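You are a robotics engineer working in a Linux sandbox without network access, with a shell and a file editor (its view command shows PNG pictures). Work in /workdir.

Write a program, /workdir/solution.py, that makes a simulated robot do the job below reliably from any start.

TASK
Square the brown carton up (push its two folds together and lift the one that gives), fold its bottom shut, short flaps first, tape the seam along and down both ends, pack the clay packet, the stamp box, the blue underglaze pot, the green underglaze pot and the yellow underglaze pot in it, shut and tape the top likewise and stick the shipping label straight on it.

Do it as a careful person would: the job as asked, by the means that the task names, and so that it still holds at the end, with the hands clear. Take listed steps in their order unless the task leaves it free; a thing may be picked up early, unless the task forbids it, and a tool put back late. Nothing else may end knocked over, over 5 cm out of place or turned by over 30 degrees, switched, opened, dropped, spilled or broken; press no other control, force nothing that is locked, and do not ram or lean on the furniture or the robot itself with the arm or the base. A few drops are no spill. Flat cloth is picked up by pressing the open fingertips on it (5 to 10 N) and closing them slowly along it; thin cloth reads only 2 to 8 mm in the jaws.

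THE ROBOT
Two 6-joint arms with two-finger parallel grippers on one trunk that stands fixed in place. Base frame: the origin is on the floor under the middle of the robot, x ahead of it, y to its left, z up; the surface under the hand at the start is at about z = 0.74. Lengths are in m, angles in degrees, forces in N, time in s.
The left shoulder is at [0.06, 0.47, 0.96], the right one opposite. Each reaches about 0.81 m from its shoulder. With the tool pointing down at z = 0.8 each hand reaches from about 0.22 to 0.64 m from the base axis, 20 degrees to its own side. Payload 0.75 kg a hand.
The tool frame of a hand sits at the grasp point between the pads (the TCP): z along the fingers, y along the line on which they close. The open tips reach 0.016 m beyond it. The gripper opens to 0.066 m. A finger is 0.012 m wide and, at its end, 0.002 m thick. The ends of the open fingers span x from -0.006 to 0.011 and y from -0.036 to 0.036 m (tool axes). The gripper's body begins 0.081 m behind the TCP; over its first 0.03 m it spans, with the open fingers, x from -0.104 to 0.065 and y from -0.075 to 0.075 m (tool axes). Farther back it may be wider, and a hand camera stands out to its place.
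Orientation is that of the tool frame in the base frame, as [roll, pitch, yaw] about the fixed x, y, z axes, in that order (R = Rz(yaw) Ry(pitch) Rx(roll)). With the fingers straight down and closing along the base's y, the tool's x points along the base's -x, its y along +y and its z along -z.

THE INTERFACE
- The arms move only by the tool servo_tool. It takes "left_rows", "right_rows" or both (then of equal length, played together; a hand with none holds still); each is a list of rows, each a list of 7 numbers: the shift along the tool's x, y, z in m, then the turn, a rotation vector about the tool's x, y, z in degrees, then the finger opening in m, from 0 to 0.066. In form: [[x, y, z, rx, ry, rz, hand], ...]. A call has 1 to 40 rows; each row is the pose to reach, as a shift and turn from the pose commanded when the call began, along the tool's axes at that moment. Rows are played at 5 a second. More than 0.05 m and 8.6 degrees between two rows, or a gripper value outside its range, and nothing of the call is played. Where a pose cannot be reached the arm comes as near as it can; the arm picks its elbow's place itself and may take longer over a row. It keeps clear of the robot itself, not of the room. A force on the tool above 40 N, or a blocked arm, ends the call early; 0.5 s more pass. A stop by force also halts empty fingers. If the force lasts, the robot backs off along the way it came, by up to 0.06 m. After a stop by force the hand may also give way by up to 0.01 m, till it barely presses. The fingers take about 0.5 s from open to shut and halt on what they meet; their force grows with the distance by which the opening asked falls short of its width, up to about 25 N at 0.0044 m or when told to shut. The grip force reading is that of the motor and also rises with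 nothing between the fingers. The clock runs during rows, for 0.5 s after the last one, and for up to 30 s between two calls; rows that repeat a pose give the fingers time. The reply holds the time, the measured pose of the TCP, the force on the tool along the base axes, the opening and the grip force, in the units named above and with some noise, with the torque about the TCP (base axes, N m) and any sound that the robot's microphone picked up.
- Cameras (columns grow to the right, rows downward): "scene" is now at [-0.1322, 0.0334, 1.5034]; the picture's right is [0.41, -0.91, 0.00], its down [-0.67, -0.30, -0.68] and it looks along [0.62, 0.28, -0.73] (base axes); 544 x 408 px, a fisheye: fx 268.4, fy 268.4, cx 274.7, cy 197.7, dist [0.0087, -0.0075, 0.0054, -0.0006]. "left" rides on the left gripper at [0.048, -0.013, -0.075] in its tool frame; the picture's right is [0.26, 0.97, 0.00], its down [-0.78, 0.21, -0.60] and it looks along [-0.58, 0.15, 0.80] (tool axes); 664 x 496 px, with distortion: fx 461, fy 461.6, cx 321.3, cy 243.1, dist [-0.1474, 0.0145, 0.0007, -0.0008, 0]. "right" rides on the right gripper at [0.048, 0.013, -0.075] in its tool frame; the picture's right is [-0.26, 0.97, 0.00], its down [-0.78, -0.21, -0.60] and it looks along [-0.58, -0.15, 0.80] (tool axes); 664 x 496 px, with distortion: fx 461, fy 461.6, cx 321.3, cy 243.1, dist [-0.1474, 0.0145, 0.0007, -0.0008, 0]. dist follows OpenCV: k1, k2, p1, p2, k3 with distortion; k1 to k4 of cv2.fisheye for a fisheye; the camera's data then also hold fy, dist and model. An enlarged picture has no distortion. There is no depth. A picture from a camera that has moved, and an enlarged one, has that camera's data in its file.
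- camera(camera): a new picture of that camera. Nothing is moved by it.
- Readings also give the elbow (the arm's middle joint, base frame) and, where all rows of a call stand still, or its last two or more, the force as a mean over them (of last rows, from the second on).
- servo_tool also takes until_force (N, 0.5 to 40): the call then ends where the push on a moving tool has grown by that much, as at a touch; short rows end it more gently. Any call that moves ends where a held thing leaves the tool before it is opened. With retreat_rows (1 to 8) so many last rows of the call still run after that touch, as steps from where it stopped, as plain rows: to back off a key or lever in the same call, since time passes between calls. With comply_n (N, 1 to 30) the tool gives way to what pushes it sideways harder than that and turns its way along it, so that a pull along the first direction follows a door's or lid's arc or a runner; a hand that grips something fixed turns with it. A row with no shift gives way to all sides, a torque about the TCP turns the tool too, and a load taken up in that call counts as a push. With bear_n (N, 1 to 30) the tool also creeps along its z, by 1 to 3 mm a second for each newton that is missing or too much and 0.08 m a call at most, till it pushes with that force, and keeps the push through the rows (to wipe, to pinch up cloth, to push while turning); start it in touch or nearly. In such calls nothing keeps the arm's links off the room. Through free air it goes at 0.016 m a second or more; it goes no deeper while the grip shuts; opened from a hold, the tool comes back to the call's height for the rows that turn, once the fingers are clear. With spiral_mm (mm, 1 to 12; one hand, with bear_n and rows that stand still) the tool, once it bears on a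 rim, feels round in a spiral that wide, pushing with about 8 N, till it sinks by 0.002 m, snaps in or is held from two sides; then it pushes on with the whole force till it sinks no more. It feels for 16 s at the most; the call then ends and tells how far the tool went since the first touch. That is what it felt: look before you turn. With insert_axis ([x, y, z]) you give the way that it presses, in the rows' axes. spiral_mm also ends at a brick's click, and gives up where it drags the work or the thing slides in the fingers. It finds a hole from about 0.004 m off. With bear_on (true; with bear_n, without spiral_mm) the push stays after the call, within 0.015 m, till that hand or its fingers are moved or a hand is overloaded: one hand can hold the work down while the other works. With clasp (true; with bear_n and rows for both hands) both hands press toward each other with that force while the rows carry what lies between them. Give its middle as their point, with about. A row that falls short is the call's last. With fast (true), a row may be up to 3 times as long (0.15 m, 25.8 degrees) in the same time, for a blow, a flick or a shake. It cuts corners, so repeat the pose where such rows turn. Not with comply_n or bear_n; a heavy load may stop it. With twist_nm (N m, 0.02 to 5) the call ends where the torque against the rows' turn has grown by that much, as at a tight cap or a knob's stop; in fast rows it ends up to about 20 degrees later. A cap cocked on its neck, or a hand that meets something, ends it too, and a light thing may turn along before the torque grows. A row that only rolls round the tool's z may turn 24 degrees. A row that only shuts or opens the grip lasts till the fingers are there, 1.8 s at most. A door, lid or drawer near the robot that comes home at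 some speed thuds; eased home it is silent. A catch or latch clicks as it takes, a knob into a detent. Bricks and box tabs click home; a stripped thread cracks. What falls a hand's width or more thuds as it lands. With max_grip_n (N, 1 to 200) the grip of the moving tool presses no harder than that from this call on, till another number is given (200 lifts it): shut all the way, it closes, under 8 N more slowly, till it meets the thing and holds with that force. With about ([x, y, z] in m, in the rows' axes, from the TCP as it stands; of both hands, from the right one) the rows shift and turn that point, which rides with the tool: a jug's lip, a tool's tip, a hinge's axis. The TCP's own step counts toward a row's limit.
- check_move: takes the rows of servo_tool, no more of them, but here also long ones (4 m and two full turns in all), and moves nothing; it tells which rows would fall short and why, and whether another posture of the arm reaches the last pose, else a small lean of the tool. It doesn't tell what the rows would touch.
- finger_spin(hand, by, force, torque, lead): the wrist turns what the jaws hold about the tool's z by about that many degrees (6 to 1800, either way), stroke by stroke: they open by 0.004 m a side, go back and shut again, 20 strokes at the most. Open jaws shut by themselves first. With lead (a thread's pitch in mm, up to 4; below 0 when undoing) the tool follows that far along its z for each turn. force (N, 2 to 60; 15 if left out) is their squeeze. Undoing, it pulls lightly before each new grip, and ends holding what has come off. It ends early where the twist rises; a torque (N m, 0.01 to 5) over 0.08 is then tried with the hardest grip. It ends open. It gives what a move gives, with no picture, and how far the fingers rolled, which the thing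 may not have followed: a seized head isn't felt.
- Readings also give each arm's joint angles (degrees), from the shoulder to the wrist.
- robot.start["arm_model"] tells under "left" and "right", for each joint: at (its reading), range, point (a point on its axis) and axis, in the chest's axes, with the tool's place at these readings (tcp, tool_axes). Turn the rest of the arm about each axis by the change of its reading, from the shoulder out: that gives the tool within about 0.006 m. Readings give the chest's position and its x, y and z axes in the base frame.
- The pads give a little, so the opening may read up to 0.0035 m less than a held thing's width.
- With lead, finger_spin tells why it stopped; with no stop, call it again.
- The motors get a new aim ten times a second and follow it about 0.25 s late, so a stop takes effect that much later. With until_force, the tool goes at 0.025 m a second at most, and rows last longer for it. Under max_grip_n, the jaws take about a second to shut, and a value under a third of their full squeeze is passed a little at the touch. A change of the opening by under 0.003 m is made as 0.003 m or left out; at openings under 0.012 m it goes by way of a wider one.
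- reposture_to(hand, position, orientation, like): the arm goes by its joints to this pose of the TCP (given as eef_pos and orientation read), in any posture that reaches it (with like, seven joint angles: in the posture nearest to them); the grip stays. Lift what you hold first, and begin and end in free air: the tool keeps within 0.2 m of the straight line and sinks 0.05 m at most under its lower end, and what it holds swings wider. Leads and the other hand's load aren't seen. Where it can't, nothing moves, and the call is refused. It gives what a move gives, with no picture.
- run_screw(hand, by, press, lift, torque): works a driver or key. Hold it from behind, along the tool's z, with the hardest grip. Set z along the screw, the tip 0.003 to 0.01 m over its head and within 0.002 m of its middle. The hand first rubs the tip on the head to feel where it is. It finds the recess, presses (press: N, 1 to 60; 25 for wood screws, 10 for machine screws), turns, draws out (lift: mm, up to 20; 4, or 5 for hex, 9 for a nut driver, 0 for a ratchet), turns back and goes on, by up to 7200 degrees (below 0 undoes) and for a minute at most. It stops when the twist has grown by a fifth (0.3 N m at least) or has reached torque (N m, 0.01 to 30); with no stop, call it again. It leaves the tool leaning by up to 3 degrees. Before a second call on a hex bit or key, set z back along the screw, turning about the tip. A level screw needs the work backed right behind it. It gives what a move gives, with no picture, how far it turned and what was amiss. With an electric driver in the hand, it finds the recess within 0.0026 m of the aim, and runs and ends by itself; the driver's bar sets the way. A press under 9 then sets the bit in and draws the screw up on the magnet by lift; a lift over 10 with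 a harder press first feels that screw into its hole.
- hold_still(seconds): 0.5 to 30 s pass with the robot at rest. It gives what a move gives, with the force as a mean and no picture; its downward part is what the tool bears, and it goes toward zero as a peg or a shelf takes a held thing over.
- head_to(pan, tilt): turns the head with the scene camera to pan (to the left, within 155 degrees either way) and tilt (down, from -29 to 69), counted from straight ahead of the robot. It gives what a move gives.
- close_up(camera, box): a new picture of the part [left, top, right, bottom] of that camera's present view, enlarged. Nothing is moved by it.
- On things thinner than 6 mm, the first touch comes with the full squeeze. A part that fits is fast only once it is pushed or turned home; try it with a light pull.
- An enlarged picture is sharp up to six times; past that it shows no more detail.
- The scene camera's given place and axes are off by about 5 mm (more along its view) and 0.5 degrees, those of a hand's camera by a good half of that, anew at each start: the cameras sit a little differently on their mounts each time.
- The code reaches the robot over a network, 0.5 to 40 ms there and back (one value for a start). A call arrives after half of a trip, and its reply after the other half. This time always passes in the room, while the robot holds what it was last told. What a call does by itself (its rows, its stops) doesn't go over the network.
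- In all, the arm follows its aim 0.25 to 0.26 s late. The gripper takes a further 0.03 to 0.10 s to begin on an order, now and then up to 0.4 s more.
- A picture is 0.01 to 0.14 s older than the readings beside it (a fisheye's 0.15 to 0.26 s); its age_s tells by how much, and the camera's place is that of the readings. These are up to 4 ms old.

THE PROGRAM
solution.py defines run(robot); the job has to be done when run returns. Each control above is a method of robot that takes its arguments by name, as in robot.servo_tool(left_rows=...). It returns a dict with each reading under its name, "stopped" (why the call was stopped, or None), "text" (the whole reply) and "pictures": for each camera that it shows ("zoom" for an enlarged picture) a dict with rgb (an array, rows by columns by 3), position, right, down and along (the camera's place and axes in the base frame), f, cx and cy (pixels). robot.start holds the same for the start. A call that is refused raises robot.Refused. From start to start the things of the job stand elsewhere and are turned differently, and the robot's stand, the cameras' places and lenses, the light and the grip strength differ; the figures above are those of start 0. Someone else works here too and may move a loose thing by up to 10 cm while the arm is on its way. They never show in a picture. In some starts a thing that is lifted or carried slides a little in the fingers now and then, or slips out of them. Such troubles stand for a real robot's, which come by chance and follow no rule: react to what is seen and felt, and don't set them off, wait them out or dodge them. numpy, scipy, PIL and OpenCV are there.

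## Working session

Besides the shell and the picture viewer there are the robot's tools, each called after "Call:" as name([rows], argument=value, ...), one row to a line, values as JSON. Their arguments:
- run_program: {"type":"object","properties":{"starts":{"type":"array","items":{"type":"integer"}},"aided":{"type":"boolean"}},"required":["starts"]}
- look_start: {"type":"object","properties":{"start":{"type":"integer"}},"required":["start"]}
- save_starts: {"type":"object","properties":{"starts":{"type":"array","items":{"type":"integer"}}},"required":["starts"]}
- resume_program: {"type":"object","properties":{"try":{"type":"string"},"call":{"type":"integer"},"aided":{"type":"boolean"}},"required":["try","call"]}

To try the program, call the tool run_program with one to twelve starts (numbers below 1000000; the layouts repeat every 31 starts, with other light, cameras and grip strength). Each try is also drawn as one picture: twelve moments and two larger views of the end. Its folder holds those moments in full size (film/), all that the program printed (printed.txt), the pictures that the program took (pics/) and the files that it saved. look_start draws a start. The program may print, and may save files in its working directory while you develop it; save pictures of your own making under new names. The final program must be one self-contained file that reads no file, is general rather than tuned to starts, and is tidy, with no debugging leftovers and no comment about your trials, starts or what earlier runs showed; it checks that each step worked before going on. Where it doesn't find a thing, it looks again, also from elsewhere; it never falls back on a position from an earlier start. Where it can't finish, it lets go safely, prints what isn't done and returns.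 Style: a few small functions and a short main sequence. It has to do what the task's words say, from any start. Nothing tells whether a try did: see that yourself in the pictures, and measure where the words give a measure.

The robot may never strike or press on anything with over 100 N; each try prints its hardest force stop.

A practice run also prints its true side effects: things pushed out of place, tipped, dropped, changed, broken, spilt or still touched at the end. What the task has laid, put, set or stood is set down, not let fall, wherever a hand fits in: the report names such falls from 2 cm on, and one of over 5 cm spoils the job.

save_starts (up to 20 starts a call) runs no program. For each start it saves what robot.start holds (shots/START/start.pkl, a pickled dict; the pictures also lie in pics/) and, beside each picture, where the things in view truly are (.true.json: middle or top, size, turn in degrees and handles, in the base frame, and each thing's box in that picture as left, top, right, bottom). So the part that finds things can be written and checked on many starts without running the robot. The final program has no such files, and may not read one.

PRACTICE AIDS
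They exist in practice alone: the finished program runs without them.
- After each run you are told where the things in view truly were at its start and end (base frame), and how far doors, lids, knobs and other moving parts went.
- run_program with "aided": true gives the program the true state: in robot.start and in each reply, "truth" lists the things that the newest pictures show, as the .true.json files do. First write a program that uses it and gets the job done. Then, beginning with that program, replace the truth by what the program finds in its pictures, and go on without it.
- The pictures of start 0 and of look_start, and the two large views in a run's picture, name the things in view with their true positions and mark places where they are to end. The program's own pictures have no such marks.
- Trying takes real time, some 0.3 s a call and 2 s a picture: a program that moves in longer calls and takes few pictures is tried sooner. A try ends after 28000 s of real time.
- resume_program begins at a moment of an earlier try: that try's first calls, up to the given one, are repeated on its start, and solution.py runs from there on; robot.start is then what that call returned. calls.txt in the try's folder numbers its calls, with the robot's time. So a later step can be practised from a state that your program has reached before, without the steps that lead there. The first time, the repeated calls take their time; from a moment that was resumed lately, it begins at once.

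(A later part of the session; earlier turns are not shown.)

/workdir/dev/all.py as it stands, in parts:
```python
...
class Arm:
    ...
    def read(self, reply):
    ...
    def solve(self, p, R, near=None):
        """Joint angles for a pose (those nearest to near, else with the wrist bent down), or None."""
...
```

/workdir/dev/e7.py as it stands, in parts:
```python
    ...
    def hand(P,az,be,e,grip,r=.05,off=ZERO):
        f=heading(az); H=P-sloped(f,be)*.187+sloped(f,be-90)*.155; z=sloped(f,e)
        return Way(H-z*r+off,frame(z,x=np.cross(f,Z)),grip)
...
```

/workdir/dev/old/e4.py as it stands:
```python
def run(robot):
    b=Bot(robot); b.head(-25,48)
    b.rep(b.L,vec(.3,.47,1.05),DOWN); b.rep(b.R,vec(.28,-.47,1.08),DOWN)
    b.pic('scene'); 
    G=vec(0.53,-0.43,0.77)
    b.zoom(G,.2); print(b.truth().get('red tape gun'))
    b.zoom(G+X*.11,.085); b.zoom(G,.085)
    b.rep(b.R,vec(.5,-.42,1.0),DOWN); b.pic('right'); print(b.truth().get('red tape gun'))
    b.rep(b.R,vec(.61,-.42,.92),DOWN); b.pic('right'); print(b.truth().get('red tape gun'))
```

```bash
cd /workdir; cat dev/p0_base.py; cat dev/p2_moves.py; cat dev/p3_flaps.py
```

```text
from collections import namedtuple

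import cv2
import numpy as np
from scipy.optimize import least_squares
from scipy.spatial.transform import Rotation

TABLE = 0.74
X, Y, Z = np.eye(3)
ZERO = np.zeros(3)


class Failure(Exception):
    """A step did not work."""


# ---------------------------------------------------------------- geometry

def vec(*values):
    return np.array(values, float)


def norm(v):
    return float(np.linalg.norm(v))


def unit(v):
    return np.asarray(v, float) / norm(v)


def cos(degrees):
    return np.cos(np.radians(degrees))


def sin(degrees):
    return np.sin(np.radians(degrees))


def wrap(degrees, period=360):
    return (degrees + period / 2) % period - period / 2


def heading(degrees):
    return vec(cos(degrees), sin(degrees), 0)


def azimuth(v):
    return float(np.degrees(np.arctan2(v[1], v[0])))


def level(p, z=0.0):
    return vec(p[0], p[1], z)


def turned(rotvec):
    return Rotation.from_rotvec(rotvec, degrees=True).as_matrix()


def rot(axis, degrees):
    return turned(unit(axis) * degrees)


def rotvec(R):
    return Rotation.from_matrix(R).as_rotvec(degrees=True)


def frame(z, y=None, x=None):
    """Tool axes with the fingers along z, and y or x as near as can be to the one given."""
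    z = unit(z)
    y = unit(np.cross(z, x) if y is None else y - np.dot(y, z) * z)
    return np.column_stack([np.cross(y, z), y, z])


def sloped(direction, degrees):
    """A level direction, tipped down."""
    return direction * cos(degrees) - Z * sin(degrees)


DOWN = frame(-Z, Y)


# ---------------------------------------------------------------- arms

UPPER_ARM, FOREARM, HAND, BEND = 0.3058, 0.3, 0.1997, 11.27
TIP, OPEN = 0.016, 0.066
JOINT_RANGE = np.array([[-172, 172], [-100, 68], [5, 175], [-172, 172], [-102, 124], [-172, 172]])
STIFFNESS = vec(75, 230, 160, 100, 170, 12)
FRICTION = vec(0.25, 0.5, 0.38, 0.14, 0.12, 0.38)
SAG = vec(0, 0.4, 0.1, 0, 0, 0)

# A waypoint: place, axes, opening, and the force that the hand is to exert. None keeps what was.
Way = namedtuple('Way', 'p R grip push', defaults=(None,) * 4)


class Arm:
    """The readings, the aim and the kinematics of one arm."""

    def __init__(self, side, reply):
        self.side, self.sign = side, 1 if side == 'left' else -1
        self.shoulder = vec(0.06, 0.47 * self.sign, 0.96)
        self.hold(0, ZERO, ZERO)
        self.read(reply)
        self.aim_here(min(self.width, OPEN))

    def read(self, reply):
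        key = self.side + '_'
        if key + 'eef_pos' in reply:
            self.p = np.array(reply[key + 'eef_pos'])
            self.R = Rotation.from_euler('xyz', reply[key + 'orientation'], degrees=True).as_matrix()
            self.force = np.array(reply[key + 'contact_force'])
            self.width = reply[key + 'width']
            self.q = np.array(reply[key + 'joint angles'])[[0, 1, 3, 4, 5, 6]]

    def hold(self, weight, middle, lever):
        """The weight in the hand, its middle and the point that pushes (tool axes)."""
        self.weight, self.middle, self.lever = weight, middle, lever

    def aim_here(self, grip):
        self.goal = Way(self.p, self.R, grip, ZERO)
        self.command = (self.p, self.R)
        self.goal_q, self.slack = self.q, np.zeros(6)

    def chain(self, q):
        """The tool's place and axes, the joints' axes and a point on each."""
        base = rot(Z, -self.sign * q[0])
        elbow = self.shoulder + base @ rot(Y, q[1] + BEND) @ Z * UPPER_ARM
        fore = base @ rot(Y, q[1] + q[2])
        wrist = elbow + fore @ Z * FOREARM
        roll = fore @ rot(Z, -self.sign * q[3])
        R = roll @ rot(Y, q[4]) @ rot(Z, -self.sign * q[5])
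        axes = [-self.sign * Z, base @ Y, base @ Y, -self.sign * fore @ Z, roll @ Y, -self.sign * R @ Z]
        return wrist + R @ Z * HAND, R, np.array(axes), np.array([self.shoulder] * 2 + [elbow] + [wrist] * 3)

    def solve(self, p, R, near=None):
        """Joint angles for a pose (those nearest to near, else with the wrist bent down), or None."""
        w = p - R @ Z * HAND - self.shoulder
        d = norm(w)
        if not 0.1 < d < UPPER_ARM + FOREARM - 0.003:
            return None
        lean = np.degrees(np.arctan2(norm(w[:2]), w[2]))
        upper = lean - np.degrees(np.arccos((UPPER_ARM ** 2 + d * d - FOREARM ** 2) / (2 * UPPER_ARM * d))) - BEND
        fore = lean + np.degrees(np.arccos((FOREARM ** 2 + d * d - UPPER_ARM ** 2) / (2 * FOREARM * d)))
        M = (rot(Z, azimuth(w)) @ rot(Y, fore)).T @ R
        found = []
        for s in (1, -1):
            q = vec(-self.sign * azimuth(w), upper, fore - upper, -self.sign * azimuth(s * M[:, 2]),
                    s * np.degrees(np.arccos(np.clip(M[2, 2], -1, 1))), -self.sign * azimuth(s * M[2] * (-1, 1, 1)))
            if np.all((q > JOINT_RANGE[:, 0]) & (q < JOINT_RANGE[:, 1])):
                found.append(q)
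        if near is not None:
            found.sort(key=lambda q: norm(q - near))
        return found[0] if found else None

    def compensate(self, way):
        """The pose to command so that the soft joints come to rest at way and exert its push."""
        q = self.solve(way.p, way.R, self.goal_q)
        if q is None:
            return way.p, way.R
        self.slack = np.clip(self.slack + (q - self.goal_q) * 4, -FRICTION, FRICTION)
        self.goal_q = q
        _, _, axes, points = self.chain(q)
        torque = sum(np.sum(axes * np.cross(way.p + way.R @ at - points, force), axis=1)
                     for at, force in ((self.lever, way.push), (self.middle, Z * self.weight)))
        return self.chain(q + self.slack - SAG + np.degrees(torque / STIFFNESS))[:2]

    def trim(self, gain=0.8):
        """Take what the free arm misses its goal by as an offset of the command."""
        p, R = self.command
        self.command = (p + gain * (self.p - self.goal.p), turned(gain * rotvec(self.R @ self.goal.R.T)) @ R)

    def tip(self):
        return self.p + self.R @ Z * TIP


def between(a, b, t):
    return Way(a.p + (b.p - a.p) * t, turned(rotvec(b.R @ a.R.T) * t) @ a.R, b.grip, a.push + (b.push - a.push) * t)


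def at_tip(point, R, grip=None, push=None, across=0.0):
    """The waypoint that puts the fingertips (or the point across from their middle) at point."""
    return Way(point - R @ vec(0, across, TIP), R, grip, push)


class Robot:
    """Both arms and the cameras."""

    def __init__(self, api):
        self.api = api
        self.left, self.right = Arm('left', api.start), Arm('right', api.start)
        self.arms = (self.left, self.right)
        self.scene = api.start['pictures'].get('scene')

    def call(self, name, **arguments):
        reply = getattr(self.api, name)(**arguments)
        for arm in self.arms:
            arm.read(reply)
        return reply

    def move(self, paths, speed=0.08, turn=30, **options):
        """Play {arm: waypoints} together, waypoint by waypoint. False if the arms were stopped."""
        paths = {arm: [path] if isinstance(path, Way) else list(path) for arm, path in paths.items()}
        steps, last = [], {arm: arm.goal for arm in paths}
        for i in range(max(map(len, paths.values()))):
            ends = {arm: Way(*(old if new is None else new for new, old in zip(path[min(i, len(path) - 1)], last[arm])))
                    for arm, path in paths.items()}
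            seconds = max(max(norm(ends[a].p - last[a].p) / speed, norm(rotvec(ends[a].R @ last[a].R.T)) / turn,
                              norm(ends[a].push - last[a].push) / 15) for a in paths)
            count = max(1, int(np.ceil(seconds * 5 - 1e-6)))
            steps += [{a: between(last[a], ends[a], (k + 1) / count) for a in paths} for k in range(count)]
            last = ends
        return all(self.play(steps[i:i + 38], options) for i in range(0, len(steps), 38))

    def play(self, steps, options):
        tracks = {arm: [(*arm.compensate(step[arm]), step[arm].grip) for step in steps] for arm in steps[0]}
        gap = max(max(norm(t[0][0] - a.command[0]) / 0.045, norm(rotvec(t[0][1] @ a.command[1].T)) / 8)
                  for a, t in tracks.items())
        rows = {}
        for arm, track in tracks.items():
            p0, R0 = arm.command
            first = [(*between(Way(p0, R0, 0, ZERO), Way(*track[0][:2], 0, ZERO), k / np.ceil(gap))[:2], track[0][2])
                     for k in range(1, int(np.ceil(gap)))]
            rows[arm.side + '_rows'] = [[*map(float, R0.T @ (p - p0)), *map(float, rotvec(R0.T @ R)), float(grip)]
                                        for p, R, grip in first + track]
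        reply = self.call('servo_tool', **rows, **options)
        for arm, track in tracks.items():
            arm.goal, arm.command = steps[-1][arm], track[-1][:2]
            if reply['stopped']:
                arm.aim_here(arm.goal.grip)
        return not reply['stopped']

    def fly(self, paths, speed=0.17, turn=36):
        """A move through free air."""
        if not self.move(paths, speed, turn):
            raise Failure('an arm met something on its way')
        for arm in paths:
            arm.trim()

    def swing(self, goals, speed=0.17):
        """Go to {arm: waypoint} by the joints."""
        ends = {arm: arm.solve(way.p, way.R) for arm, way in goals.items()}
        if any(q is None for q in ends.values()):
            raise Failure('a pose is out of reach')
        poses = {arm: [arm.chain(arm.goal_q + (q - arm.goal_q) * t)[:2] for t in np.linspace(0, 1, 201)]
                 for arm, q in ends.items()}
        pace = np.max([[max(norm(b[0] - a[0]) / speed, norm(rotvec(b[1] @ a[1].T)) / 36) for a, b in zip(ps, ps[1:])]
                       for ps in poses.values()], axis=0).cumsum()
        marks = np.searchsorted(pace, np.linspace(0, pace[-1], int(pace[-1] * 5.5) + 2)[1:] - 1e-9) + 1
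        self.fly({arm: [Way(*ps[k], goals[arm].grip, goals[arm].push) for k in marks] for arm, ps in poses.items()},
                 speed * 1.1, 39)

    def picture(self, camera):
        picture = self.call('camera', camera=camera)['pictures'][camera]
        if camera == 'scene':
            self.scene = picture
        return picture

    def look(self, pan, tilt):
        self.call('head_to', pan=pan, tilt=tilt)
        return self.picture('scene')

    def zoom(self, point, radius):
        """An enlarged picture from the head's camera of what lies within radius of point."""
        u, v = project(self.scene, point)[0]
        half = radius / norm(point - self.scene['position']) * self.scene['f']
        height, width = self.scene['rgb'].shape[:2]
        box = [max(0, u - half), max(0, v - half), min(width - 1, u + half), min(height - 1, v + half)]
        return self.call('close_up', camera='scene', box=[int(b) for b in box])['pictures']['zoom']


# ---------------------------------------------------------------- cameras

def lens(picture):
    matrix = np.array([[picture['f'], 0, picture['cx']], [0, picture.get('fy', picture['f']), picture['cy']], [0, 0, 1]])
    axes = np.array([picture['right'], picture['down'], picture['along']], float)
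    return matrix, np.array(picture.get('dist', np.zeros(5)), float), axes


def project(picture, points):
    matrix, dist, axes = lens(picture)
    q = (np.reshape(points, (-1, 3)) - picture['position']) @ axes.T
    flat = q[:, :2] / np.maximum(q[:, 2:], 1e-3)
    if picture.get('model') == 'fisheye':
        return cv2.fisheye.distortPoints(flat[:, None], matrix, dist)[:, 0]
    r2 = np.minimum(np.sum(flat ** 2, axis=1, keepdims=True), 2)
    return flat * (1 + dist[0] * r2 + dist[1] * r2 ** 2) * matrix.diagonal()[:2] + matrix[:2, 2]


def rays(picture, pixels):
    matrix, dist, axes = lens(picture)
    undistort = cv2.fisheye.undistortPoints if picture.get('model') == 'fisheye' else cv2.undistortPoints
    flat = undistort(np.array(pixels, float).reshape(-1, 1, 2), matrix, dist)[:, 0]
    return flat @ axes[:2] + axes[2]


def on_level(picture, pixels, z):
    d = rays(picture, pixels)
    return picture['position'] + d * ((z - picture['position'][2]) / d[:, 2:])


# ---------------------------------------------------------------- clasping the carton

LENGTH, WIDTH, HEIGHT, FLAP, BOARD = 0.22, 0.15, 0.104, 0.075, 0.0035


def clasp_ways(bot, centre, axis, camera, half, tilts, force):
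    """Both hands on opposite walls, cameras toward camera, each tilted away from that side."""
    ways = {}
    for arm, tilt in zip(bot.arms, tilts):
        out = axis * arm.sign
        R = frame(camera * sin(tilt) - out * cos(tilt), x=camera)
        ways[arm] = at_tip(centre + out * (half + max(0.006 * sin(tilt), -0.011 * sin(tilt))), R, 0.056, -out * force)
    return ways


def together(steps):
    return {arm: [step[arm] for step in steps] for arm in steps[0]}


def shifted(ways, shift):
    return {arm: way._replace(p=way.p + shift) for arm, way in ways.items()}


# ---------------------------------------------------------------- the flaps

# The upright carton: the middle of its upper rim, the way along the seam (toward the robot) and the way to the left.
Box = namedtuple('Box', 'top t s')


def box_at(top, degrees):
    return Box(top, heading(degrees), heading(degrees - 90))


def on_flap(hinge, inward, angle, radius, R, force=0.0, gap=0.0):
    """Shut fingertips on the outer face of a flap that is bent inward by angle; on its inner face with gap < 0."""
    normal = Z * sin(angle) - inward * cos(angle)
    return at_tip(hinge + (Z * cos(angle) + inward * sin(angle)) * radius + normal * gap, R, 0, -normal * force)


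def on_long_flaps(bot, box, angle, radius, slope, force, gap):
    return {arm: on_flap(box.top + box.s * arm.sign * (WIDTH - BOARD) / 2, -box.s * arm.sign, angle, radius,
                         frame(sloped(-Y * arm.sign, slope), x=-X), force, gap) for arm in bot.arms}


def on_short_flaps(bot, box, angle, radius, slope, lean, force, gap):
    return {arm: on_flap(box.top - Z * 0.004 + box.t * arm.sign * (LENGTH / 2 - BOARD), -box.t * arm.sign, angle, radius,
                         rot(box.s, -lean * arm.sign) @ frame(sloped(-box.s * arm.sign, slope), x=box.t), force, gap)
            for arm in bot.arms}


def spread_long_flaps(bot, box):
    """Bend both long flaps outward and hold them till they stay out of the way."""
    inside = on_long_flaps(bot, box, 0, 0.06, 58, 0, -0.024)
    bot.swing(shifted(inside, Z * 0.045))
    bot.fly(inside)
    bot.move(together([on_long_flaps(bot, box, angle, 0.052, slope, -force, -0.004) for angle, slope, force in
                       ((-5, 58, 1), (-30, 60, 2), (-60, 62, 2), (-90, 62, 3), (-115, 60, 3), (-140, 58, 3))]), 0.06)
    bot.call('hold_still', seconds=8)
    bot.angles(); bot.zoom(box.top, .25)
    bot.move(together([on_long_flaps(bot, box, angle, radius, 58, 0, -0.01) for angle, radius in
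                       ((-115, 0.052), (-85, 0.052), (-50, 0.06), (-25, 0.11))]))


def fold_short_flaps(bot, box):
    """Fold both short flaps far into the carton and hold them till they spring back no farther than level."""
    outside = on_short_flaps(bot, box, 0, 0.06, 58, 0, 0, 0.032)
    bot.fly(together([shifted(outside, Z * 0.05), outside]))
    bot.move(together([on_short_flaps(bot, box, angle, radius, slope, lean, force, 0.01)
                       for angle, radius, slope, lean, force in
                       ((0, 0.06, 58, 0, 1), (30, 0.058, 60, 5, 2), (60, 0.055, 62, 10, 2), (90, 0.05, 65, 12, 3),
                        (120, 0.045, 70, 12, 3), (145, 0.04, 72, 12, 3), (165, 0.04, 72, 10, 5))]), 0.06)
    bot.call('hold_still', seconds=8)
    bot.angles(); bot.zoom(box.top, .25)
    bot.move(together([on_short_flaps(bot, box, angle, radius, slope, 10, 0, 0.012) for angle, radius, slope in
                       ((140, 0.04, 72), (105, 0.045, 68), (60, 0.055, 62))]))


def fold_long_flaps(bot, box):
    """Lift the spread long flaps from below and press them shut."""
    beside = on_long_flaps(bot, box, -90, 0.105, 20, 0, 0.02)
    bot.fly(together([on_long_flaps(bot, box, -30, 0.09, 55, 0, 0), on_long_flaps(bot, box, -65, 0.12, 35, 0, 0), beside]))
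    bot.move(together([on_long_flaps(bot, box, angle, radius, slope, force, gap) for angle, radius, slope, force, gap in
                       ((-90, 0.06, 20, 0, 0.022), (-65, 0.056, 20, 1, 0.012), (-35, 0.054, 24, 2, 0.008), (0, 0.054, 32, 2, 0.006))]), 0.06)
    bot.angles()
    bot.move(together([on_long_flaps(bot, box, angle, radius, slope, force, gap) for angle, radius, slope, force, gap in
                       ((30, 0.054, 40, 3, 0.006), (60, 0.052, 46, 4, 0.006), (90, 0.048, 50, 8, 0.006))]), 0.06)
    bot.call('hold_still', seconds=8)
    bot.angles(); bot.zoom(box.top, .25)


def hold_long_flaps(bot, box):
    """The left hand takes both long flaps over, with a fingertip on each."""
    left, right = bot.arms
    R = frame(sloped(heading(-45), 58), x=-Z)
    spot = box.top + box.t * 0.075
    bot.fly({left: [Way(left.goal.p + box.s * 0.03 + Z * 0.07, push=ZERO), at_tip(spot + box.s * 0.02 + Z * 0.075, R, 0.06)]})
    bot.angles()
    bot.move({left: [at_tip(spot + box.s * 0.012 + Z * 0.035, R, 0.06, -Z * 2), at_tip(spot + Z * 0.008, R, 0.05, -Z * 10)]}, 0.05)
    bot.fly({right: Way(right.goal.p - box.s * 0.08 + Z * 0.08, push=ZERO)})
```

```bash
cd /workdir; cat dev/dbg.py; cat dev/e7.py; cat dev/b.sh dev/k.sh dev/l.sh
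```

```text
# ---- DEV ONLY
import builtins, json, pickle
np.set_printoptions(precision=4, suppress=True, linewidth=200)
LOG = None
RESUME = None
def log(*a):
    global LOG
    if LOG is None: LOG = open('log.txt', 'w')
    builtins.print(*a, file=LOG, flush=True)
def mm(v): return ','.join(str(int(round(x * 1000))) for x in v)
def ii(v): return ','.join(str(int(round(x))) for x in v)
Arm.__str__ = lambda s: f"{s.side[0].upper()} p{mm(s.p)} e{mm(s.p-s.goal.p)} r{ii(rotvec(s.R@s.goal.R.T))} f{ii(s.force)} w{s.width*1000:.0f} q{ii(s.q)} |"
_Robot = Robot
class Robot(_Robot):
    def __init__(s, api):
        s.n = 0; s.last = api.start; s.quiet = False; s.mem = {}
        if RESUME:
            s.api = api; st = pickle.loads(RESUME); s.n = st['n']; s.mem = st['mem']
            s.left, s.right = Arm.__new__(Arm), Arm.__new__(Arm); s.arms = (s.left, s.right)
            for a, k in zip(s.arms, ('left', 'right')): a.hold(0, ZERO, ZERO); a.__dict__.update(st[k]); a.goal = Way(*a.goal)
            s.scene = dict(st['scene'], rgb=np.zeros((408, 544, 3), np.uint8))
        else: super().__init__(api)
        s.sf = open('state.pkl', 'wb')
    def save(s):
        st = dict(n=s.n, mem=s.mem, scene={k: v for k, v in s.scene.items() if k != 'rgb'}, **{a.side: dict(a.__dict__, goal=tuple(a.goal)) for a in s.arms})
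        pickle.dump(st, s.sf); s.sf.flush()
    def call(s, name, **kw):
        s.save(); s.n += 1
        r = s.last = super().call(name, **kw)
        if name == 'servo_tool':
            extra = [l for l in r['text'].split('\n') if l and not l.startswith(('t:', 'left', 'right', 'chest', 'head', 'stops so far', 'truth'))]
            if extra: log('   !', s.n, *[e[:300] for e in extra])
        return r
    def play(s, steps, options):
        for a in steps[0]:
            q = a.goal_q
            for i, st in enumerate(steps):
                q2 = a.solve(st[a].p, st[a].R, q)
                if q2 is None: log('   ! no IK', s.n + 1, a.side, i, mm(st[a].p), 'd', round(norm(st[a].p - st[a].R @ Z * HAND - a.shoulder), 3)); break
                if np.abs(q2 - q).max() > 40: log('   ! jump', s.n + 1, a.side, i, ii(q), ii(q2))
                q = q2
        ok = super().play(steps, options)
        if not s.quiet or not ok: log(s.n, *steps[0])
        return ok
    def truth(s):
        t = s.last.get('truth') or []
        return {x['name']: x for x in t}
    def angles(s):
        T = s.truth()
        log('   T', ' '.join(sorted(''.join(w[0] for w in k.split()[2:4]) + '=' + str(round(t['now'])) for k, t in T.items() if 'now' in t)), *[(mm(t.get('centre', t.get('top'))), t.get('yaw'), t.get('tilt')) for k, t in T.items() if k in ('brown carton', 'brown carton inside')])
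    def gun(s):
        t = s.truth().get('red tape gun'); log('   G', t and {k: v for k, v in t.items() if k in ('centre', 'yaw', 'tilt', 'handles', 'foot_top_z')})
    def parts(s, word='carton'):
        for k, t in s.truth().items():
            if word in k: log('   P', k, *[t[x] for x in ('centre', 'top', 'size', 'yaw', 'tilt', 'now', 'foot_top_z') if x in t])
def loadpic(f):
    p = json.load(open(f[:-4] + '.json')); p['rgb'] = cv2.imread(f)[..., ::-1].copy()
    for k in ('position', 'right', 'down', 'along'): p[k] = np.array(p[k])
    return p
def run(api):
    b = Robot(api)
    try: main(b)
    except Failure as e: log('FAILURE', e)
    finally: b.save()
def main(b):
    L,R=b.arms; b.quiet=True
    b.fly({R:Way(R.goal.p+Z*.05,push=ZERO)}); b.look(-12,48)
    c=vec(.444,-.171,TABLE); f0=-3; f1=70
    def hand(P,az,be,e,grip,r=.05,off=ZERO):
        f=heading(az); H=P-sloped(f,be)*.187+sloped(f,be-90)*.155; z=sloped(f,e)
        return Way(H-z*r+off,frame(z,x=np.cross(f,Z)),grip)
    P0=c+heading(f0)*.131
    w=hand(P0,f0,0,25,.066,.11,-Z*.035)
    b.swing({R:w._replace(p=w.p+Z*.1),L:Way(vec(.3,.4,1.05),DOWN)}); b.fly({R:w,L:Way()}); b.fly({R:hand(P0,f0,0,25,.066,.05,-Z*.018),L:Way()},.06)
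    b.move({R:[hand(P0,f0,0,25,.02),hand(P0,f0,0,25,0),Way(),Way()]},.03)
    end=vec(.42,-.08,TABLE); P1=end-heading(f1)*.079
    b.move({R:[hand(P0,f0,15,32,0),hand((P0+P1)/2,(f0+f1)/2,28,40,0),hand(P1,f1+2,30,42,0),hand(P1,f1,32,42,0)]}); b.angles()
    b.move({R:[hand(P1,f1,be,e,0) for be,e in((45,48),(60,55),(75,62),(90,70))]})
    b.move({R:[Way(grip=.04),Way()]}); b.fly({R:hand(P1,f1,90,70,.04,.14)}); b.fly({R:Way(R.goal.p-Y*.15)}); b.zoom(end+Z*.13,.25); b.angles()
    b.quiet=False
    T=b.truth().get('brown carton inside'); box=box_at(level(T['top'],.927),T['yaw']+180) if T else box_at(level(end,.927),160); b.mem['box']=tuple(box)
    spread_long_flaps(b,box); b.angles(); fold_short_flaps(b,box); b.angles(); fold_long_flaps(b,box); hold_long_flaps(b,box); b.angles(); b.zoom(box.top,.2)
#!/bin/bash
# b.sh NAME [RUN CALL]
cd /workdir; cat dev/p?_*.py dev/dbg.py > dev/all.py; cat dev/all.py dev/$1.py > solution.py
if [ -n "$2" ]; then python3 - "$2" "$3" <<'PY'
import sys,glob,pickle
sys.path.insert(0,'/workdir/dev')
d=sorted(glob.glob(f'/workdir/runs/{sys.argv[1]}*'))[0]
f=open(d+'/state.pkl','rb'); st=[]
while True:
    try: st.append(pickle.load(f))
    except EOFError: break
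st=[x for x in st if x['n']==int(sys.argv[2])][-1]
open('/workdir/solution.py','a').write(f'\nRESUME = {pickle.dumps(st)!r}\n'); print(d)
PY
fi
python3 -m py_compile solution.py
#!/bin/bash
# build + mock: k.sh NAME [RUN CALL]; Q=q for all lines, S=start
cd /workdir; dev/b.sh $@ && python3 dev/mock.py ${S:-22} $Q 2>&1 | sed 's/ e[-0-9,]* r[-0-9,]* f[-0-9,]*//g' | tail -${N:-30}
#!/bin/bash
d=$(ls -td /workdir/runs/*$2/ | head -1); cat $d/log.txt | sed 's/ [a-z][bt]=-\?0\b//g; s/(the readings.*//; s/; the commanded pose.*//' | if [ "$1" = q ]; then cat; else sed 's/ q[-0-9,]*//g'; fi | cut -c1-250; tail -8 $d/printed.txt
```

```bash
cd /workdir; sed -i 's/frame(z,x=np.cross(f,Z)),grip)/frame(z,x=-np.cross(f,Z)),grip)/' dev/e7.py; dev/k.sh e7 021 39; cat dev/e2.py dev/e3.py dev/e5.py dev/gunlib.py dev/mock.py
```

```text
/workdir/runs/021_start22
   ! jump 47 right 8 55,-3,128,-76,35,-170 52,-7,130,107,-28,2
   ! jump 47 right 12 38,-16,134,164,-13,-71 34,-17,135,16,14,72
def main(b):
    L,R=b.arms; b.look(-12,48); u=-Y; b.quiet=True
    C0=vec(.429,-.042,TABLE); A=C0-u*.113; C=C0+u*.263
    FL=lambda e:frame(sloped(u,e),x=-X); RR=frame(sloped(-u,52),x=-Z)
    tl=lambda p,e=65,push=ZERO:at_tip(p,FL(e),0,push)
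    tr=lambda p,push=ZERO:at_tip(p-RR@X*.008,RR,.04,push)
    b.swing({L:tl(A-u*.02+Z*.12),R:tr(C+u*.02+Z*.12)})
    b.fly({L:tl(A-u*.018+Z*.025),R:tr(C+u*.025+Z*.025)},.1)
    b.move({L:tl(A-u*.018+Z*.003,push=-Z*4),R:tr(C+u*.025+Z*.005,-Z*3)},.04)
    zl,zr=L.p[2],R.p[2]
    b.move({L:Way(level(tl(A).p,zl),push=-Z*4+u*9),R:Way(level(tr(C).p,zr),push=-Z*3-u*9)},.04)
    A=level(L.tip(),zl-.0145); pr=level(R.p,zr); A[0]=pr[0]=.429; b.quiet=False
    b.move({L:tl(A,push=-Z*5+u*20),R:Way(pr,push=-u*20-Z*2)},.04)
    arc=lambda th:(u*(cos(th)-1)+Z*(sin(th)-.035))*.147
    ls,rs=[],[]
    for th,F,e,s in ((12,18,65,0),(25,11,62,.015),(45,7,58,.04),(62,5,53,.075),(75,4,49,.105),(86,3,46,.125)):
        d=unit(u*.37+arc(th)); ls.append(tl(A+u*s,e,-Z*2+d*(F+2)));rs.append(Way(pr+arc(th)+u*s,push=-d*F))
    b.move({L:ls,R:rs},.05); b.angles()
    A=level(A+u*s,TABLE); pr=pr+u*s
    b.move({R:Way(pr+arc(88),push=-Z*9-u*3)}); b.angles()
    roof=lambda th,along:A+u*(along+.147*cos(th))+Z*(.147*sin(th)+.007)
    b.move({L:[tl(A-u*.03+Z*.02,46),tl(A-u*.04+Z*.19,55),tl(roof(88,.07)+Z*.03,60)]},.12); b.angles()
    b.move({L:tl(roof(88,.07),60,-Z*10-u*2)},.04); b.angles(); b.zoom(roof(88,.11),.2)
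    b.move({R:[Way(R.goal.p+u*.01+Z*.02,push=ZERO),tr(roof(88,.19)+Z*.02)]}); b.angles()
    b.move({R:tr(roof(88,.19),-Z*11-u*2)},.04); b.angles()
    b.move({L:[tl(roof(88,.07)+Z*.03,60),tl(roof(88,-.15)+Z*.1,60)]},.12); b.angles()
    for top in (135,145,155,165):
        b.move({R:[tr(roof(th,.19),-Z*F-u*F*k) for th,F,k in ((100,10,.25),(112,8,.1),(125,6,0),(135,5,0),(top,4,0))]},.07); b.angles()
        b.zoom(roof(135,.11),.24)
        b.move({R:[tr(roof(th,.19),-Z*F) for th,F in ((135,3),(125,3),(112,3),(100,3),(88,3))]},.07); b.angles()
        b.move({R:tr(roof(85,.19)+Z*.02)}); b.angles()
        th=[t['now'] for k,t in b.truth().items() if 'left wall' in k and 'now' in t][0]
        b.move({R:tr(roof(th,.19)+Z*.02)}); b.move({R:[tr(roof(th,.19),-Z*8),tr(roof(88,.19),-Z*10-u*2)]},.05); b.angles()
ROLLER=vec(.235,-.033,0)
def gunway(r,t,n,al,Tg,push=ZERO):
    gx=-(cos(al)*t+sin(al)*n); gy=-sin(al)*t+cos(al)*n; G=np.column_stack([gx,gy,np.cross(gx,gy)])
    return Way(r+G@(Tg[0]-ROLLER),G@Tg[1],0,push)
def main(b):
    L,R=b.arms; b.look(-12,48)
    RL=frame(sloped(-Y,65),x=-X)
    H=vec(.363,-.481,.769); G=rot(Z,-7); p=H+G@vec(.04,0,-.004); R0=G@DOWN
    b.swing({L:at_tip(vec(.43,.04,.85),RL,0),R:Way(p+Z*.15,R0,.05)})
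    b.move({L:at_tip(vec(.43,.04,.75),RL,0,-Z*10)})
    b.fly({R:Way(p+Z*.04)}); b.fly({R:Way(p)},.06); b.move({R:[Way(grip=0)]*4})
    Tg=(vec(.04,0,-.004),rot(Y,-42)@DOWN)
    R.hold(4.5,Tg[1].T@(vec(.11,.01,0)-Tg[0]),Tg[1].T@(ROLLER-Tg[0]))
    for z in (.05,.1,.15,.2): b.move({R:Way(p+Z*z)},.06); b.zoom(p+Z*z+X*.05,.2); b.gun()
    r=vec(.52,-.2,.752+.012); g=lambda r,al,F=0:gunway(r,-X,Z,al,Tg,-Z*F)
    b.fly({R:[Way(p+Z*.25+Y*.08),g(r+Z*.08,70)]}); b.zoom(r+Z*.18,.2); b.gun()
    b.move({R:g(r+Z*.01,70)},.05); b.move({R:g(r,70,6)},.03); b.zoom(r+Z*.03,.09); b.gun()
    b.move({R:g(r-X*.06,70,6)},.04); b.zoom(r-X*.03,.09)
    b.move({R:g(r-X*.15,70,6)},.04); b.zoom(r-X*.07,.14); b.gun()
    for al in (100,125,140,150,158):
        b.move({R:g(r-X*.15,al,4)}); b.zoom(r-X*.13,.1)
    b.move({R:g(r-X*.17+Z*.05,150)},.04); b.zoom(r-X*.07,.14); b.gun(); log(b.last['text'][-1500:])
ROLLER=vec(.235,-.033,0)
def gunway(r,t,n,al,Tg,push=ZERO):
    gx=-(cos(al)*t+sin(al)*n); gy=-sin(al)*t+cos(al)*n; G=np.column_stack([gx,gy,np.cross(gx,gy)])
    return Way(r+G@(Tg[0]-ROLLER),G@Tg[1],0,push)
Tg=(vec(.04,0,-.004),rot(Y,-36)@DOWN)
c=vec(.414,-.1185,.927); t=heading(137); s=heading(47)
def main(b):
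    L,R=b.arms; b.look(-12,48)
    def flap(H,d,a,r,Rt,F=0,off=0):
        n=Z*sin(a)-d*cos(a); return at_tip(H+(Z*cos(a)+d*sin(a))*r+n*(.0035+.006+off),Rt,0,-n*F)
    b.fly({a:Way(level(a.goal.p,1.04)) for a in b.arms})
    RL,RR=frame(sloped(heading(-75),52),x=-X),frame(sloped(s,50),x=-Z)
    S=lambda a,r,F=0,off=0:{L:flap(c+s*.073+t*.03,-s,a,r,RL,F,off),R:flap(c-s*.073-t*.0,s,a,r,RR,F,off)}
    b.fly(together([shifted(S(0,.06,0,.03),Z*.06),S(0,.06,0,.025)]))
    b.move(together([S(a,r,F) for a,r,F in((0,.06,0),(25,.058,1),(50,.055,2))]),.05); b.angles()
    b.move(together([S(a,r,F) for a,r,F in((75,.052,3),(90,.05,7),(95,.05,9))]),.05); b.call('hold_still',seconds=8); b.angles(); b.zoom(c,.22)
    b.move(together([S(a,.05) for a in(80,60,45)]),.05); b.fly(shifted(S(45,.05,0,.02),Z*.06)); b.angles()
    H=vec(.363,-.481,.769); G=rot(Z,-7); p=H+G@vec(.04,0,-.004); R0=G@DOWN
    RL=frame(sloped(-t,55),x=-Z)
    b.swing({R:Way(p+Z*.2,R0,.05)}); b.zoom(c,.2); b.angles()
    b.fly({L:at_tip(c+t*.075+Z*.07,RL,.05)}); b.move({L:at_tip(c+t*.075+Z*.008,RL,.05,-Z*9)},.04); b.angles(); b.zoom(c,.2)
    b.fly({R:Way(p+Z*.04)}); b.fly({R:Way(p)},.06); b.move({R:[Way(grip=0)]*4})
    R.hold(4.5,Tg[1].T@(vec(.11,.01,0)-Tg[0]),Tg[1].T@(ROLLER-Tg[0]))
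    b.move({R:Way(p+Z*.2)},.06)
    g=lambda r,al,F=ZERO:gunway(r,t,Z,al,Tg,F)
    b.fly({R:[Way(p+Z*.28),g(c-t*.17+Z*.0,95)]}); b.zoom(c-t*.12+Z*.08,.25); b.gun(); b.angles()
ROLLER=vec(.235,-.033,0)
def gunway(r,t,n,al,Tg,push=ZERO):
    gx=-(cos(al)*t+sin(al)*n); gy=-sin(al)*t+cos(al)*n; G=np.column_stack([gx,gy,np.cross(gx,gy)])
    return Way(r+G@(Tg[0]-ROLLER),G@Tg[1],0,push)
Tg=(vec(.04,0,-.004),rot(Y,-36)@DOWN)
c=vec(.42,-.118,.927); t=heading(135); s=heading(45)
# kinematic dry run of solution.py: mock.py [START] [q]
import sys,os,pickle,runpy,numpy as np
from scipy.spatial.transform import Rotation as Ro
os.chdir('/workdir/tmp'); g=runpy.run_path('/workdir/solution.py')
class Api:
    def __init__(s):
        s.start=pickle.load(open(f'/workdir/shots/{sys.argv[1] if len(sys.argv)>1 else 22}/start.pkl','rb'))
        s.k={k:g['Arm'](k,s.start) for k in('left','right')}
        s.c={k:(a.p,a.R) for k,a in s.k.items()}; s.w={k:.066 for k in s.k}
        if g.get('RESUME'):
            st=pickle.loads(g['RESUME'])
            for k in s.k: s.c[k]=st[k]['command']; s.k[k].q=st[k]['q']
    def reply(s):
        r=dict(stopped=None,text='',pictures={k:s.start['pictures'][k if k!='zoom' else 'scene'] for k in('scene','left','right','zoom')})
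        for k,(p,R) in s.c.items():
            q=s.k[k].solve(p,R,s.k[k].q); s.k[k].q=s.k[k].q if q is None else q
            r.update({k+'_eef_pos':p,k+'_orientation':Ro.from_matrix(R).as_euler('xyz',degrees=True),k+'_contact_force':np.zeros(3),k+'_width':s.w[k],k+'_joint angles':np.insert(s.k[k].q,2,0)})
        return r
    def servo_tool(s,**kw):
        for k in s.k:
            rows=kw.get(k+'_rows')
            if rows:
                assert len(rows)<=40,len(rows); a=np.array([[0]*7]+rows,float); assert a[1:,6].min()>=0 and a[:,6].max()<=.066
                assert np.linalg.norm(np.diff(a[:,:3],axis=0),axis=1).max()<=.05
                Q=Ro.from_rotvec(a[:,3:6],degrees=True); m=np.degrees((Q[:-1].inv()*Q[1:]).magnitude()).max(); assert m<=8.6,m
                p,R=s.c[k]; s.c[k]=(p+R@a[-1,:3],R@Q[-1].as_matrix()); s.w[k]=a[-1,6]
        return s.reply()
    def __getattr__(s,n): return lambda **kw:s.reply()
g['run'](Api())
t=open('log.txt').read().split('\n')
print('\n'.join(l for l in t if l.startswith(('   !','FAIL')) or (len(sys.argv)>2 and l[:1].isdigit())))
```

```bash
cd /workdir; grep -n "np.cross" dev/e7.py; sed -i 's/b.quiet=True/b.quiet=False/' dev/e7.py; Q=q N=50 dev/k.sh e7 021 39 | cut -c1-200; cat dev/e4.py
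```

```text
7:        return Way(H-z*r+off,frame(z,x=-np.cross(f,Z)),grip)
/workdir/runs/021_start22
40 R p432,-253,970 w40 q14,9,105,42,62,-95 |
43 R p285,-164,1006 w66 q82,1,122,-71,72,-151 | L p298,402,1052 w0 q16,-22,113,0,88,16 |
44 R p287,-162,900 w66 q82,17,127,-78,67,-130 | L p300,400,1050 w0 q16,-21,113,0,88,16 |
45 R p346,-164,900 w66 q72,19,124,-86,61,-131 | L p300,400,1050 w0 q16,-21,113,0,88,16 |
46 R p344,-166,923 w0 q72,15,125,-84,62,-134 |
   ! jump 47 right 8 55,-3,128,-76,35,-170 52,-7,130,107,-28,2
   ! jump 47 right 12 38,-16,134,164,-13,-71 34,-17,135,16,14,72
47 R p350,-262,1006 w0 q16,-16,131,55,47,3 |
48 R p438,-24,975 w0 q47,35,57,8,70,66 |
49 R p438,-24,975 w40 q47,35,57,8,70,66 |
50 R p430,-57,1069 w40 q45,28,51,8,82,66 |
51 R p429,-205,1057 w40 q30,8,83,13,74,48 |
53 L p438,-30,1044 w0 q46,47,24,22,84,49 | R p402,-131,1037 w0 q34,12,85,28,68,27 |
54 L p436,-24,1006 w0 q46,41,44,23,72,43 | R p403,-134,999 w0 q34,12,92,30,61,22 |
55 L p448,27,890 w0 q41,39,70,30,55,26 | R p380,-190,902 w0 q29,12,113,40,47,3 |
58 L p460,32,1039 w0 q40,36,46,24,78,40 | R p383,-193,1055 w0 q28,1,96,30,68,21 |
59 L p293,-25,988 w0 q56,26,73,28,65,27 | R p549,-139,1002 w0 q27,31,61,23,64,41 |
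60 L p323,-49,904 w0 q60,37,67,10,58,34 | R p518,-130,900 w0 q30,41,60,19,71,49 |
63 L p364,-47,983 w0 q54,34,60,20,63,26 | R p482,-111,980 w0 q32,28,70,27,66,47 |
64 L p483,107,911 w0 q23,36,93,88,60,-34 | R p358,-263,911 w0 q4,16,132,82,71,-55 |
65 L p440,-1,996 w0 q38,30,78,63,49,3 | R p393,-163,998 w0 q23,7,112,69,57,-18 |
66 L p424,-45,927 w0 q47,42,60,33,54,33 | R p408,-114,932 w0 q33,19,98,44,50,8 |
69 L p348,-31,1024 w60 q63,23,70,-12,56,22 |
70 L p339,-41,915 w50 q65,32,76,-14,47,28 |
71 R p383,-190,1030 w0 q25,1,104,41,62,10 |
def main(b):
    L,R=b.arms
    b.fly({R:Way(R.goal.p+Z*.05,push=ZERO)}); b.look(-12,48)
    c=vec(.444,-.171,TABLE); f0=-3
    def hand(P,az,be,e,grip,r=.05,off=ZERO):
        f=heading(az); H=P-sloped(f,be)*.187+sloped(f,be-90)*.155; z=sloped(f,e)
        return Way(H-z*r+off,frame(z,x=np.cross(f,Z)),grip)
    P0=c+heading(f0)*.131
    w=hand(P0,f0,0,25,.066,.11,-Z*.035)
    b.swing({R:w._replace(p=w.p+Z*.1),L:Way(vec(.3,.4,1.05),DOWN)}); b.fly({R:w}); b.fly({R:hand(P0,f0,0,25,.066,.05,-Z*.018)},.06); b.zoom(c+Z*.1-X*.05,.2)
    b.move({R:[hand(P0,f0,0,25,.02),hand(P0,f0,0,25,0),Way(),Way()]},.03); b.angles()
    end=vec(.42,-.12,TABLE); P1=end-heading(45)*.079
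    b.move({R:[hand(P0,f0,15,32,0),hand((P0+P1)/2,22,28,40,0),hand(P1,47,30,42,0),hand(P1,45,32,42,0)]}); b.angles(); b.zoom(end+Z*.1,.28)
    b.move({R:[hand(P1,45,be,e,0) for be,e in((45,48),(60,55),(75,62),(90,70))]}); b.angles(); b.zoom(end+Z*.1,.28)
    b.move({R:[Way(grip=.04),Way()]}); b.fly({R:hand(P1,45,90,70,.04,.14)}); b.fly({R:Way(R.goal.p-Y*.2)}); b.zoom(end+Z*.13,.2); b.parts()
```

```bash
cd /workdir; python3 - <<'E'
s=open('dev/e7.py').read()
s=s.replace("[hand(P0,f0,15,32,0),hand((P0+P1)/2,(f0+f1)/2,28,40,0),hand(P1,f1+2,30,42,0),hand(P1,f1,32,42,0)]","[hand(P0,f0,15,40,0),hand((P0+P1)/2,(f0+f1)/2,28,54,0),hand(P1,f1+2,30,56,0),hand(P1,f1,32,56,0)]")
s=s.replace("((45,48),(60,55),(75,62),(90,70))","((45,58),(60,62),(75,66),(90,70))")
open('dev/e7.py','w').write(s)
E
Q=q N=50 dev/k.sh e7 021 39 | cut -c1-200 | head -14
```

```text
/workdir/runs/021_start22
40 R p432,-253,970 w40 q14,9,105,42,62,-95 |
43 R p285,-164,1006 w66 q82,1,122,-71,72,-151 | L p298,402,1052 w0 q16,-22,113,0,88,16 |
44 R p287,-162,900 w66 q82,17,127,-78,67,-130 | L p300,400,1050 w0 q16,-21,113,0,88,16 |
45 R p346,-164,900 w66 q72,19,124,-86,61,-131 | L p300,400,1050 w0 q16,-21,113,0,88,16 |
46 R p344,-166,923 w0 q72,15,125,-84,62,-134 |
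   ! jump 47 right 5 59,8,112,-61,51,-171 57,4,115,122,-46,2
   ! jump 47 right 11 41,-10,121,164,-33,-67 37,-11,121,-4,35,97
47 R p356,-252,1020 w0 q24,-13,119,-149,-52,-151 |
48 R p438,-24,975 w0 q47,35,57,-172,-70,-114 |
49 R p438,-24,975 w40 q47,35,57,-172,-70,-114 |
50 R p430,-57,1069 w40 q45,28,51,-172,-82,-114 |
51 R p429,-205,1057 w40 q30,8,83,-167,-74,-132 |
53 L p438,-30,1044 w0 q46,47,24,22,84,49 | R p402,-131,1037 w0 q34,12,85,-152,-68,-153 |
```

```bash
cd /workdir; sed -i 's/x=-np.cross(f,Z)/x=np.cross(f,Z)/' dev/e7.py; Q=q N=50 dev/k.sh e7 021 39 | cut -c1-200 | head -14
```

```text
/workdir/runs/021_start22
40 R p432,-253,970 w40 q14,9,105,42,62,-95 |
43 R p285,-164,1006 w66 q82,1,122,109,-72,-150 | L p298,402,1052 w0 q16,-22,113,0,88,16 |
44 R p287,-163,900 w66 q82,17,127,101,-67,-130 | L p300,400,1050 w0 q16,-21,113,0,88,16 |
45 R p346,-164,900 w66 q72,19,124,94,-61,-131 | L p300,400,1050 w0 q16,-21,113,0,88,16 |
46 R p344,-166,923 w0 q72,15,125,96,-62,-134 |
47 R p356,-252,1020 w0 q24,-13,119,31,52,-151 |
48 R p438,-24,975 w0 q47,35,57,8,70,-114 |
49 R p438,-24,975 w40 q47,35,57,8,70,-114 |
50 R p430,-57,1069 w40 q45,28,51,8,82,-114 |
51 R p429,-205,1057 w40 q30,8,83,13,74,-132 |
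53 L p438,-30,1044 w0 q46,47,24,22,84,49 | R p402,-131,1037 w0 q34,12,85,28,68,27 |
54 L p436,-24,1006 w0 q46,41,44,23,72,43 | R p403,-134,999 w0 q34,12,92,30,61,22 |
55 L p448,27,890 w0 q41,39,70,30,55,26 | R p380,-190,902 w0 q29,12,113,40,47,2 |
```

```bash
cd /workdir; python3 - <<'E'
s=open('dev/mock.py').read()
s=s.replace("p,R=s.c[k]; s.c[k]=(p+R@a[-1,:3]","""p,R=s.c[k]; lo=999; fast=0
                for row,Qi in zip(a[1:],Q[1:]):
                    q=s.k[k].solve(p+R@row[:3],R@Qi.as_matrix(),s.k[k].q)
                    if q is not None: fast=max(fast,abs(q-s.k[k].q).max()); s.k[k].q=q; lo=min(lo,abs(q[4]))
                if lo<15 or fast>25: g['log']('   ! wrist',k,'min q5',round(lo),'step',round(fast))
                s.c[k]=(p+R@a[-1,:3]""")
open('dev/mock.py','w').write(s)
E
Q=q N=50 dev/k.sh e7 021 39 | cut -c1-200 | head -16
```

```text
/workdir/runs/021_start22
40 R p432,-253,970 w40 q14,9,105,42,62,-95 |
43 R p285,-164,1006 w66 q82,1,122,-71,72,30 | L p298,402,1052 w0 q16,-22,113,0,88,16 |
44 R p287,-163,900 w66 q82,17,127,-79,67,50 | L p300,400,1050 w0 q16,-21,113,0,88,16 |
45 R p346,-164,900 w66 q72,19,124,-86,61,49 | L p300,400,1050 w0 q16,-21,113,0,88,16 |
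46 R p344,-166,923 w0 q72,15,125,-84,62,46 |
47 R p356,-252,1020 w0 q24,-13,119,31,52,-151 |
48 R p438,-24,975 w0 q47,35,57,8,70,-114 |
49 R p438,-24,975 w40 q47,35,57,8,70,-114 |
50 R p430,-57,1069 w40 q45,28,51,8,82,-114 |
51 R p429,-205,1057 w40 q30,8,83,13,74,-132 |
53 L p438,-30,1044 w0 q46,47,24,22,84,49 | R p402,-131,1037 w0 q34,12,85,28,68,27 |
54 L p436,-24,1006 w0 q46,41,44,23,72,43 | R p403,-134,999 w0 q34,12,92,30,61,22 |
55 L p448,27,890 w0 q41,39,70,30,55,26 | R p380,-190,902 w0 q29,12,113,40,47,2 |
58 L p460,32,1039 w0 q40,36,46,24,78,40 | R p383,-193,1055 w0 q28,1,96,30,68,21 |
59 L p293,-25,988 w0 q56,26,73,28,65,27 | R p549,-139,1002 w0 q27,31,61,23,64,41 |
```

Call:
resume_program(try="runs/021_start22", call=39, aided=true)

```text
start 22: the program ran to its end; ended at 153 s after 33 calls; force stops 0; side effects: carton back bottom is still touched; picture: runs/032_start22/film.png
truly, at the start (base frame, m): brown carton middle [0.429, -0.042, 0.742], turned -90.0 degrees; clay packet middle [0.393, 0.279, 0.759], turned 7.0 degrees; brown carton inside top [0.38, -0.042, 0.818], turned -90.0 degrees; stamp box middle [0.492, 0.137, 0.756], turned -51.0 degrees; blue underglaze pot middle [0.34, 0.128, 0.763], turned -78.0 degrees; green underglaze pot middle [0.501, 0.263, 0.763], turned 10.0 degrees; yellow underglaze pot middle [0.318, 0.215, 0.763], turned 116.0 degrees; shipping label middle [0.613, 0.182, 0.815], turned -79.0 degrees; brown carton left bottom flap middle [0.339, -0.007, 0.748], turned to 0.0 degrees (shut 90.0, open 0.0); brown carton front bottom flap middle [0.335, -0.042, 0.742], turned to 0.0 degrees (shut 90.0, open 0.0); label feeder middle [0.639, 0.186, 0.777], turned -79.0 degrees; brown carton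 left wall middle [0.429, -0.007, 0.748], turned to 2.0 degrees (shut 90.0, open 0.0); brown carton back bottom flap middle [0.335, -0.192, 0.751], turned to 0.0 degrees (shut 90.0, open 0.0); brown carton left top flap middle [0.519, -0.007, 0.748], turned to 0.0 degrees (shut 90.0, open 0.0); brown carton back wall middle [0.429, -0.192, 0.751], turned to 178.0 degrees (shut 90.0, open 0.0); middle mould piece middle [0.5, 0.579, 0.779], turned -85.0 degrees
truly, at the end (base frame, m): brown carton middle [0.488, -0.185, 0.871], turned 11.0 degrees; clay packet middle [0.393, 0.279, 0.759], turned 7.0 degrees; brown carton inside top [0.475, -0.115, 0.928], turned 11.0 degrees; stamp box middle [0.492, 0.137, 0.756], turned -51.0 degrees; blue underglaze pot middle [0.34, 0.128, 0.763], turned -78.0 degrees; green underglaze pot middle [0.501, 0.263, 0.763], turned 10.0 degrees; yellow underglaze pot middle [0.318, 0.215, 0.763], turned 116.0 degrees; shipping label middle [0.613, 0.182, 0.815], turned -79.0 degrees; brown carton left bottom flap middle [0.379, -0.138, 0.968], turned to 0.8 degrees (shut 90.0, open 0.0); brown carton back bottom flap middle [0.479, -0.003, 0.957], turned to -73.2 degrees (shut 90.0, open 0.0); brown carton left wall middle [0.377, -0.129, 0.879], turned to 80.2 degrees (shut 90.0, open 0.0); brown carton back wall middle [0.485, -0.032, 0.887], turned to 99.8 degrees (shut 90.0, open 0.0); brown carton front bottom flap middle [0.496, -0.228, 0.932], turned to -75.1 degrees (shut 90.0, open 0.0); brown carton left top flap middle [0.375, -0.12, 0.789], turned to 0.1 degrees (shut 90.0, open 0.0); brown carton back top flap middle [0.483, -0.023, 0.793], turned to 0.9 degrees (shut 90.0, open 0.0); brown carton right bottom flap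 middle [0.598, -0.097, 0.968], turned to -0.2 degrees (shut 90.0, open 0.0)
truly, parts that move: brown carton left bottom flap turns from 90 (shut) to 0 (open) degrees: 0 at the start, -0.3 to 3.2 on the way, 0.8 at the end; brown carton front bottom flap turns from 90 (shut) to 0 (open) degrees: 0 at the start, -133.7 to 1.2 on the way, -75.1 at the end; brown carton left wall turns from 90 (shut) to 0 (open) degrees: 2 at the start, 2 to 92 on the way, 80.2 at the end; brown carton back bottom flap turns from 90 (shut) to 0 (open) degrees: 0 at the start, -151 to 16.1 on the way, -73.2 at the end; brown carton left top flap turns from 90 (shut) to 0 (open) degrees: 0 at the start, 0 to 0.1 on the way, 0.1 at the end; brown carton back wall turns from 90 (shut) to 0 (open) degrees: 178 at the start, 88 to 178 on the way, 99.8 at the end; brown carton right wall turns from 90 (shut) to 0 (open) degrees: 89.6 at the start, 72 to 92 on the way, 80.8 at the end; brown carton right bottom flap turns from 90 (shut) to 0 (open) degrees: -0 at the start, -0.2 to -0 on the way, -0.2 at the end
```

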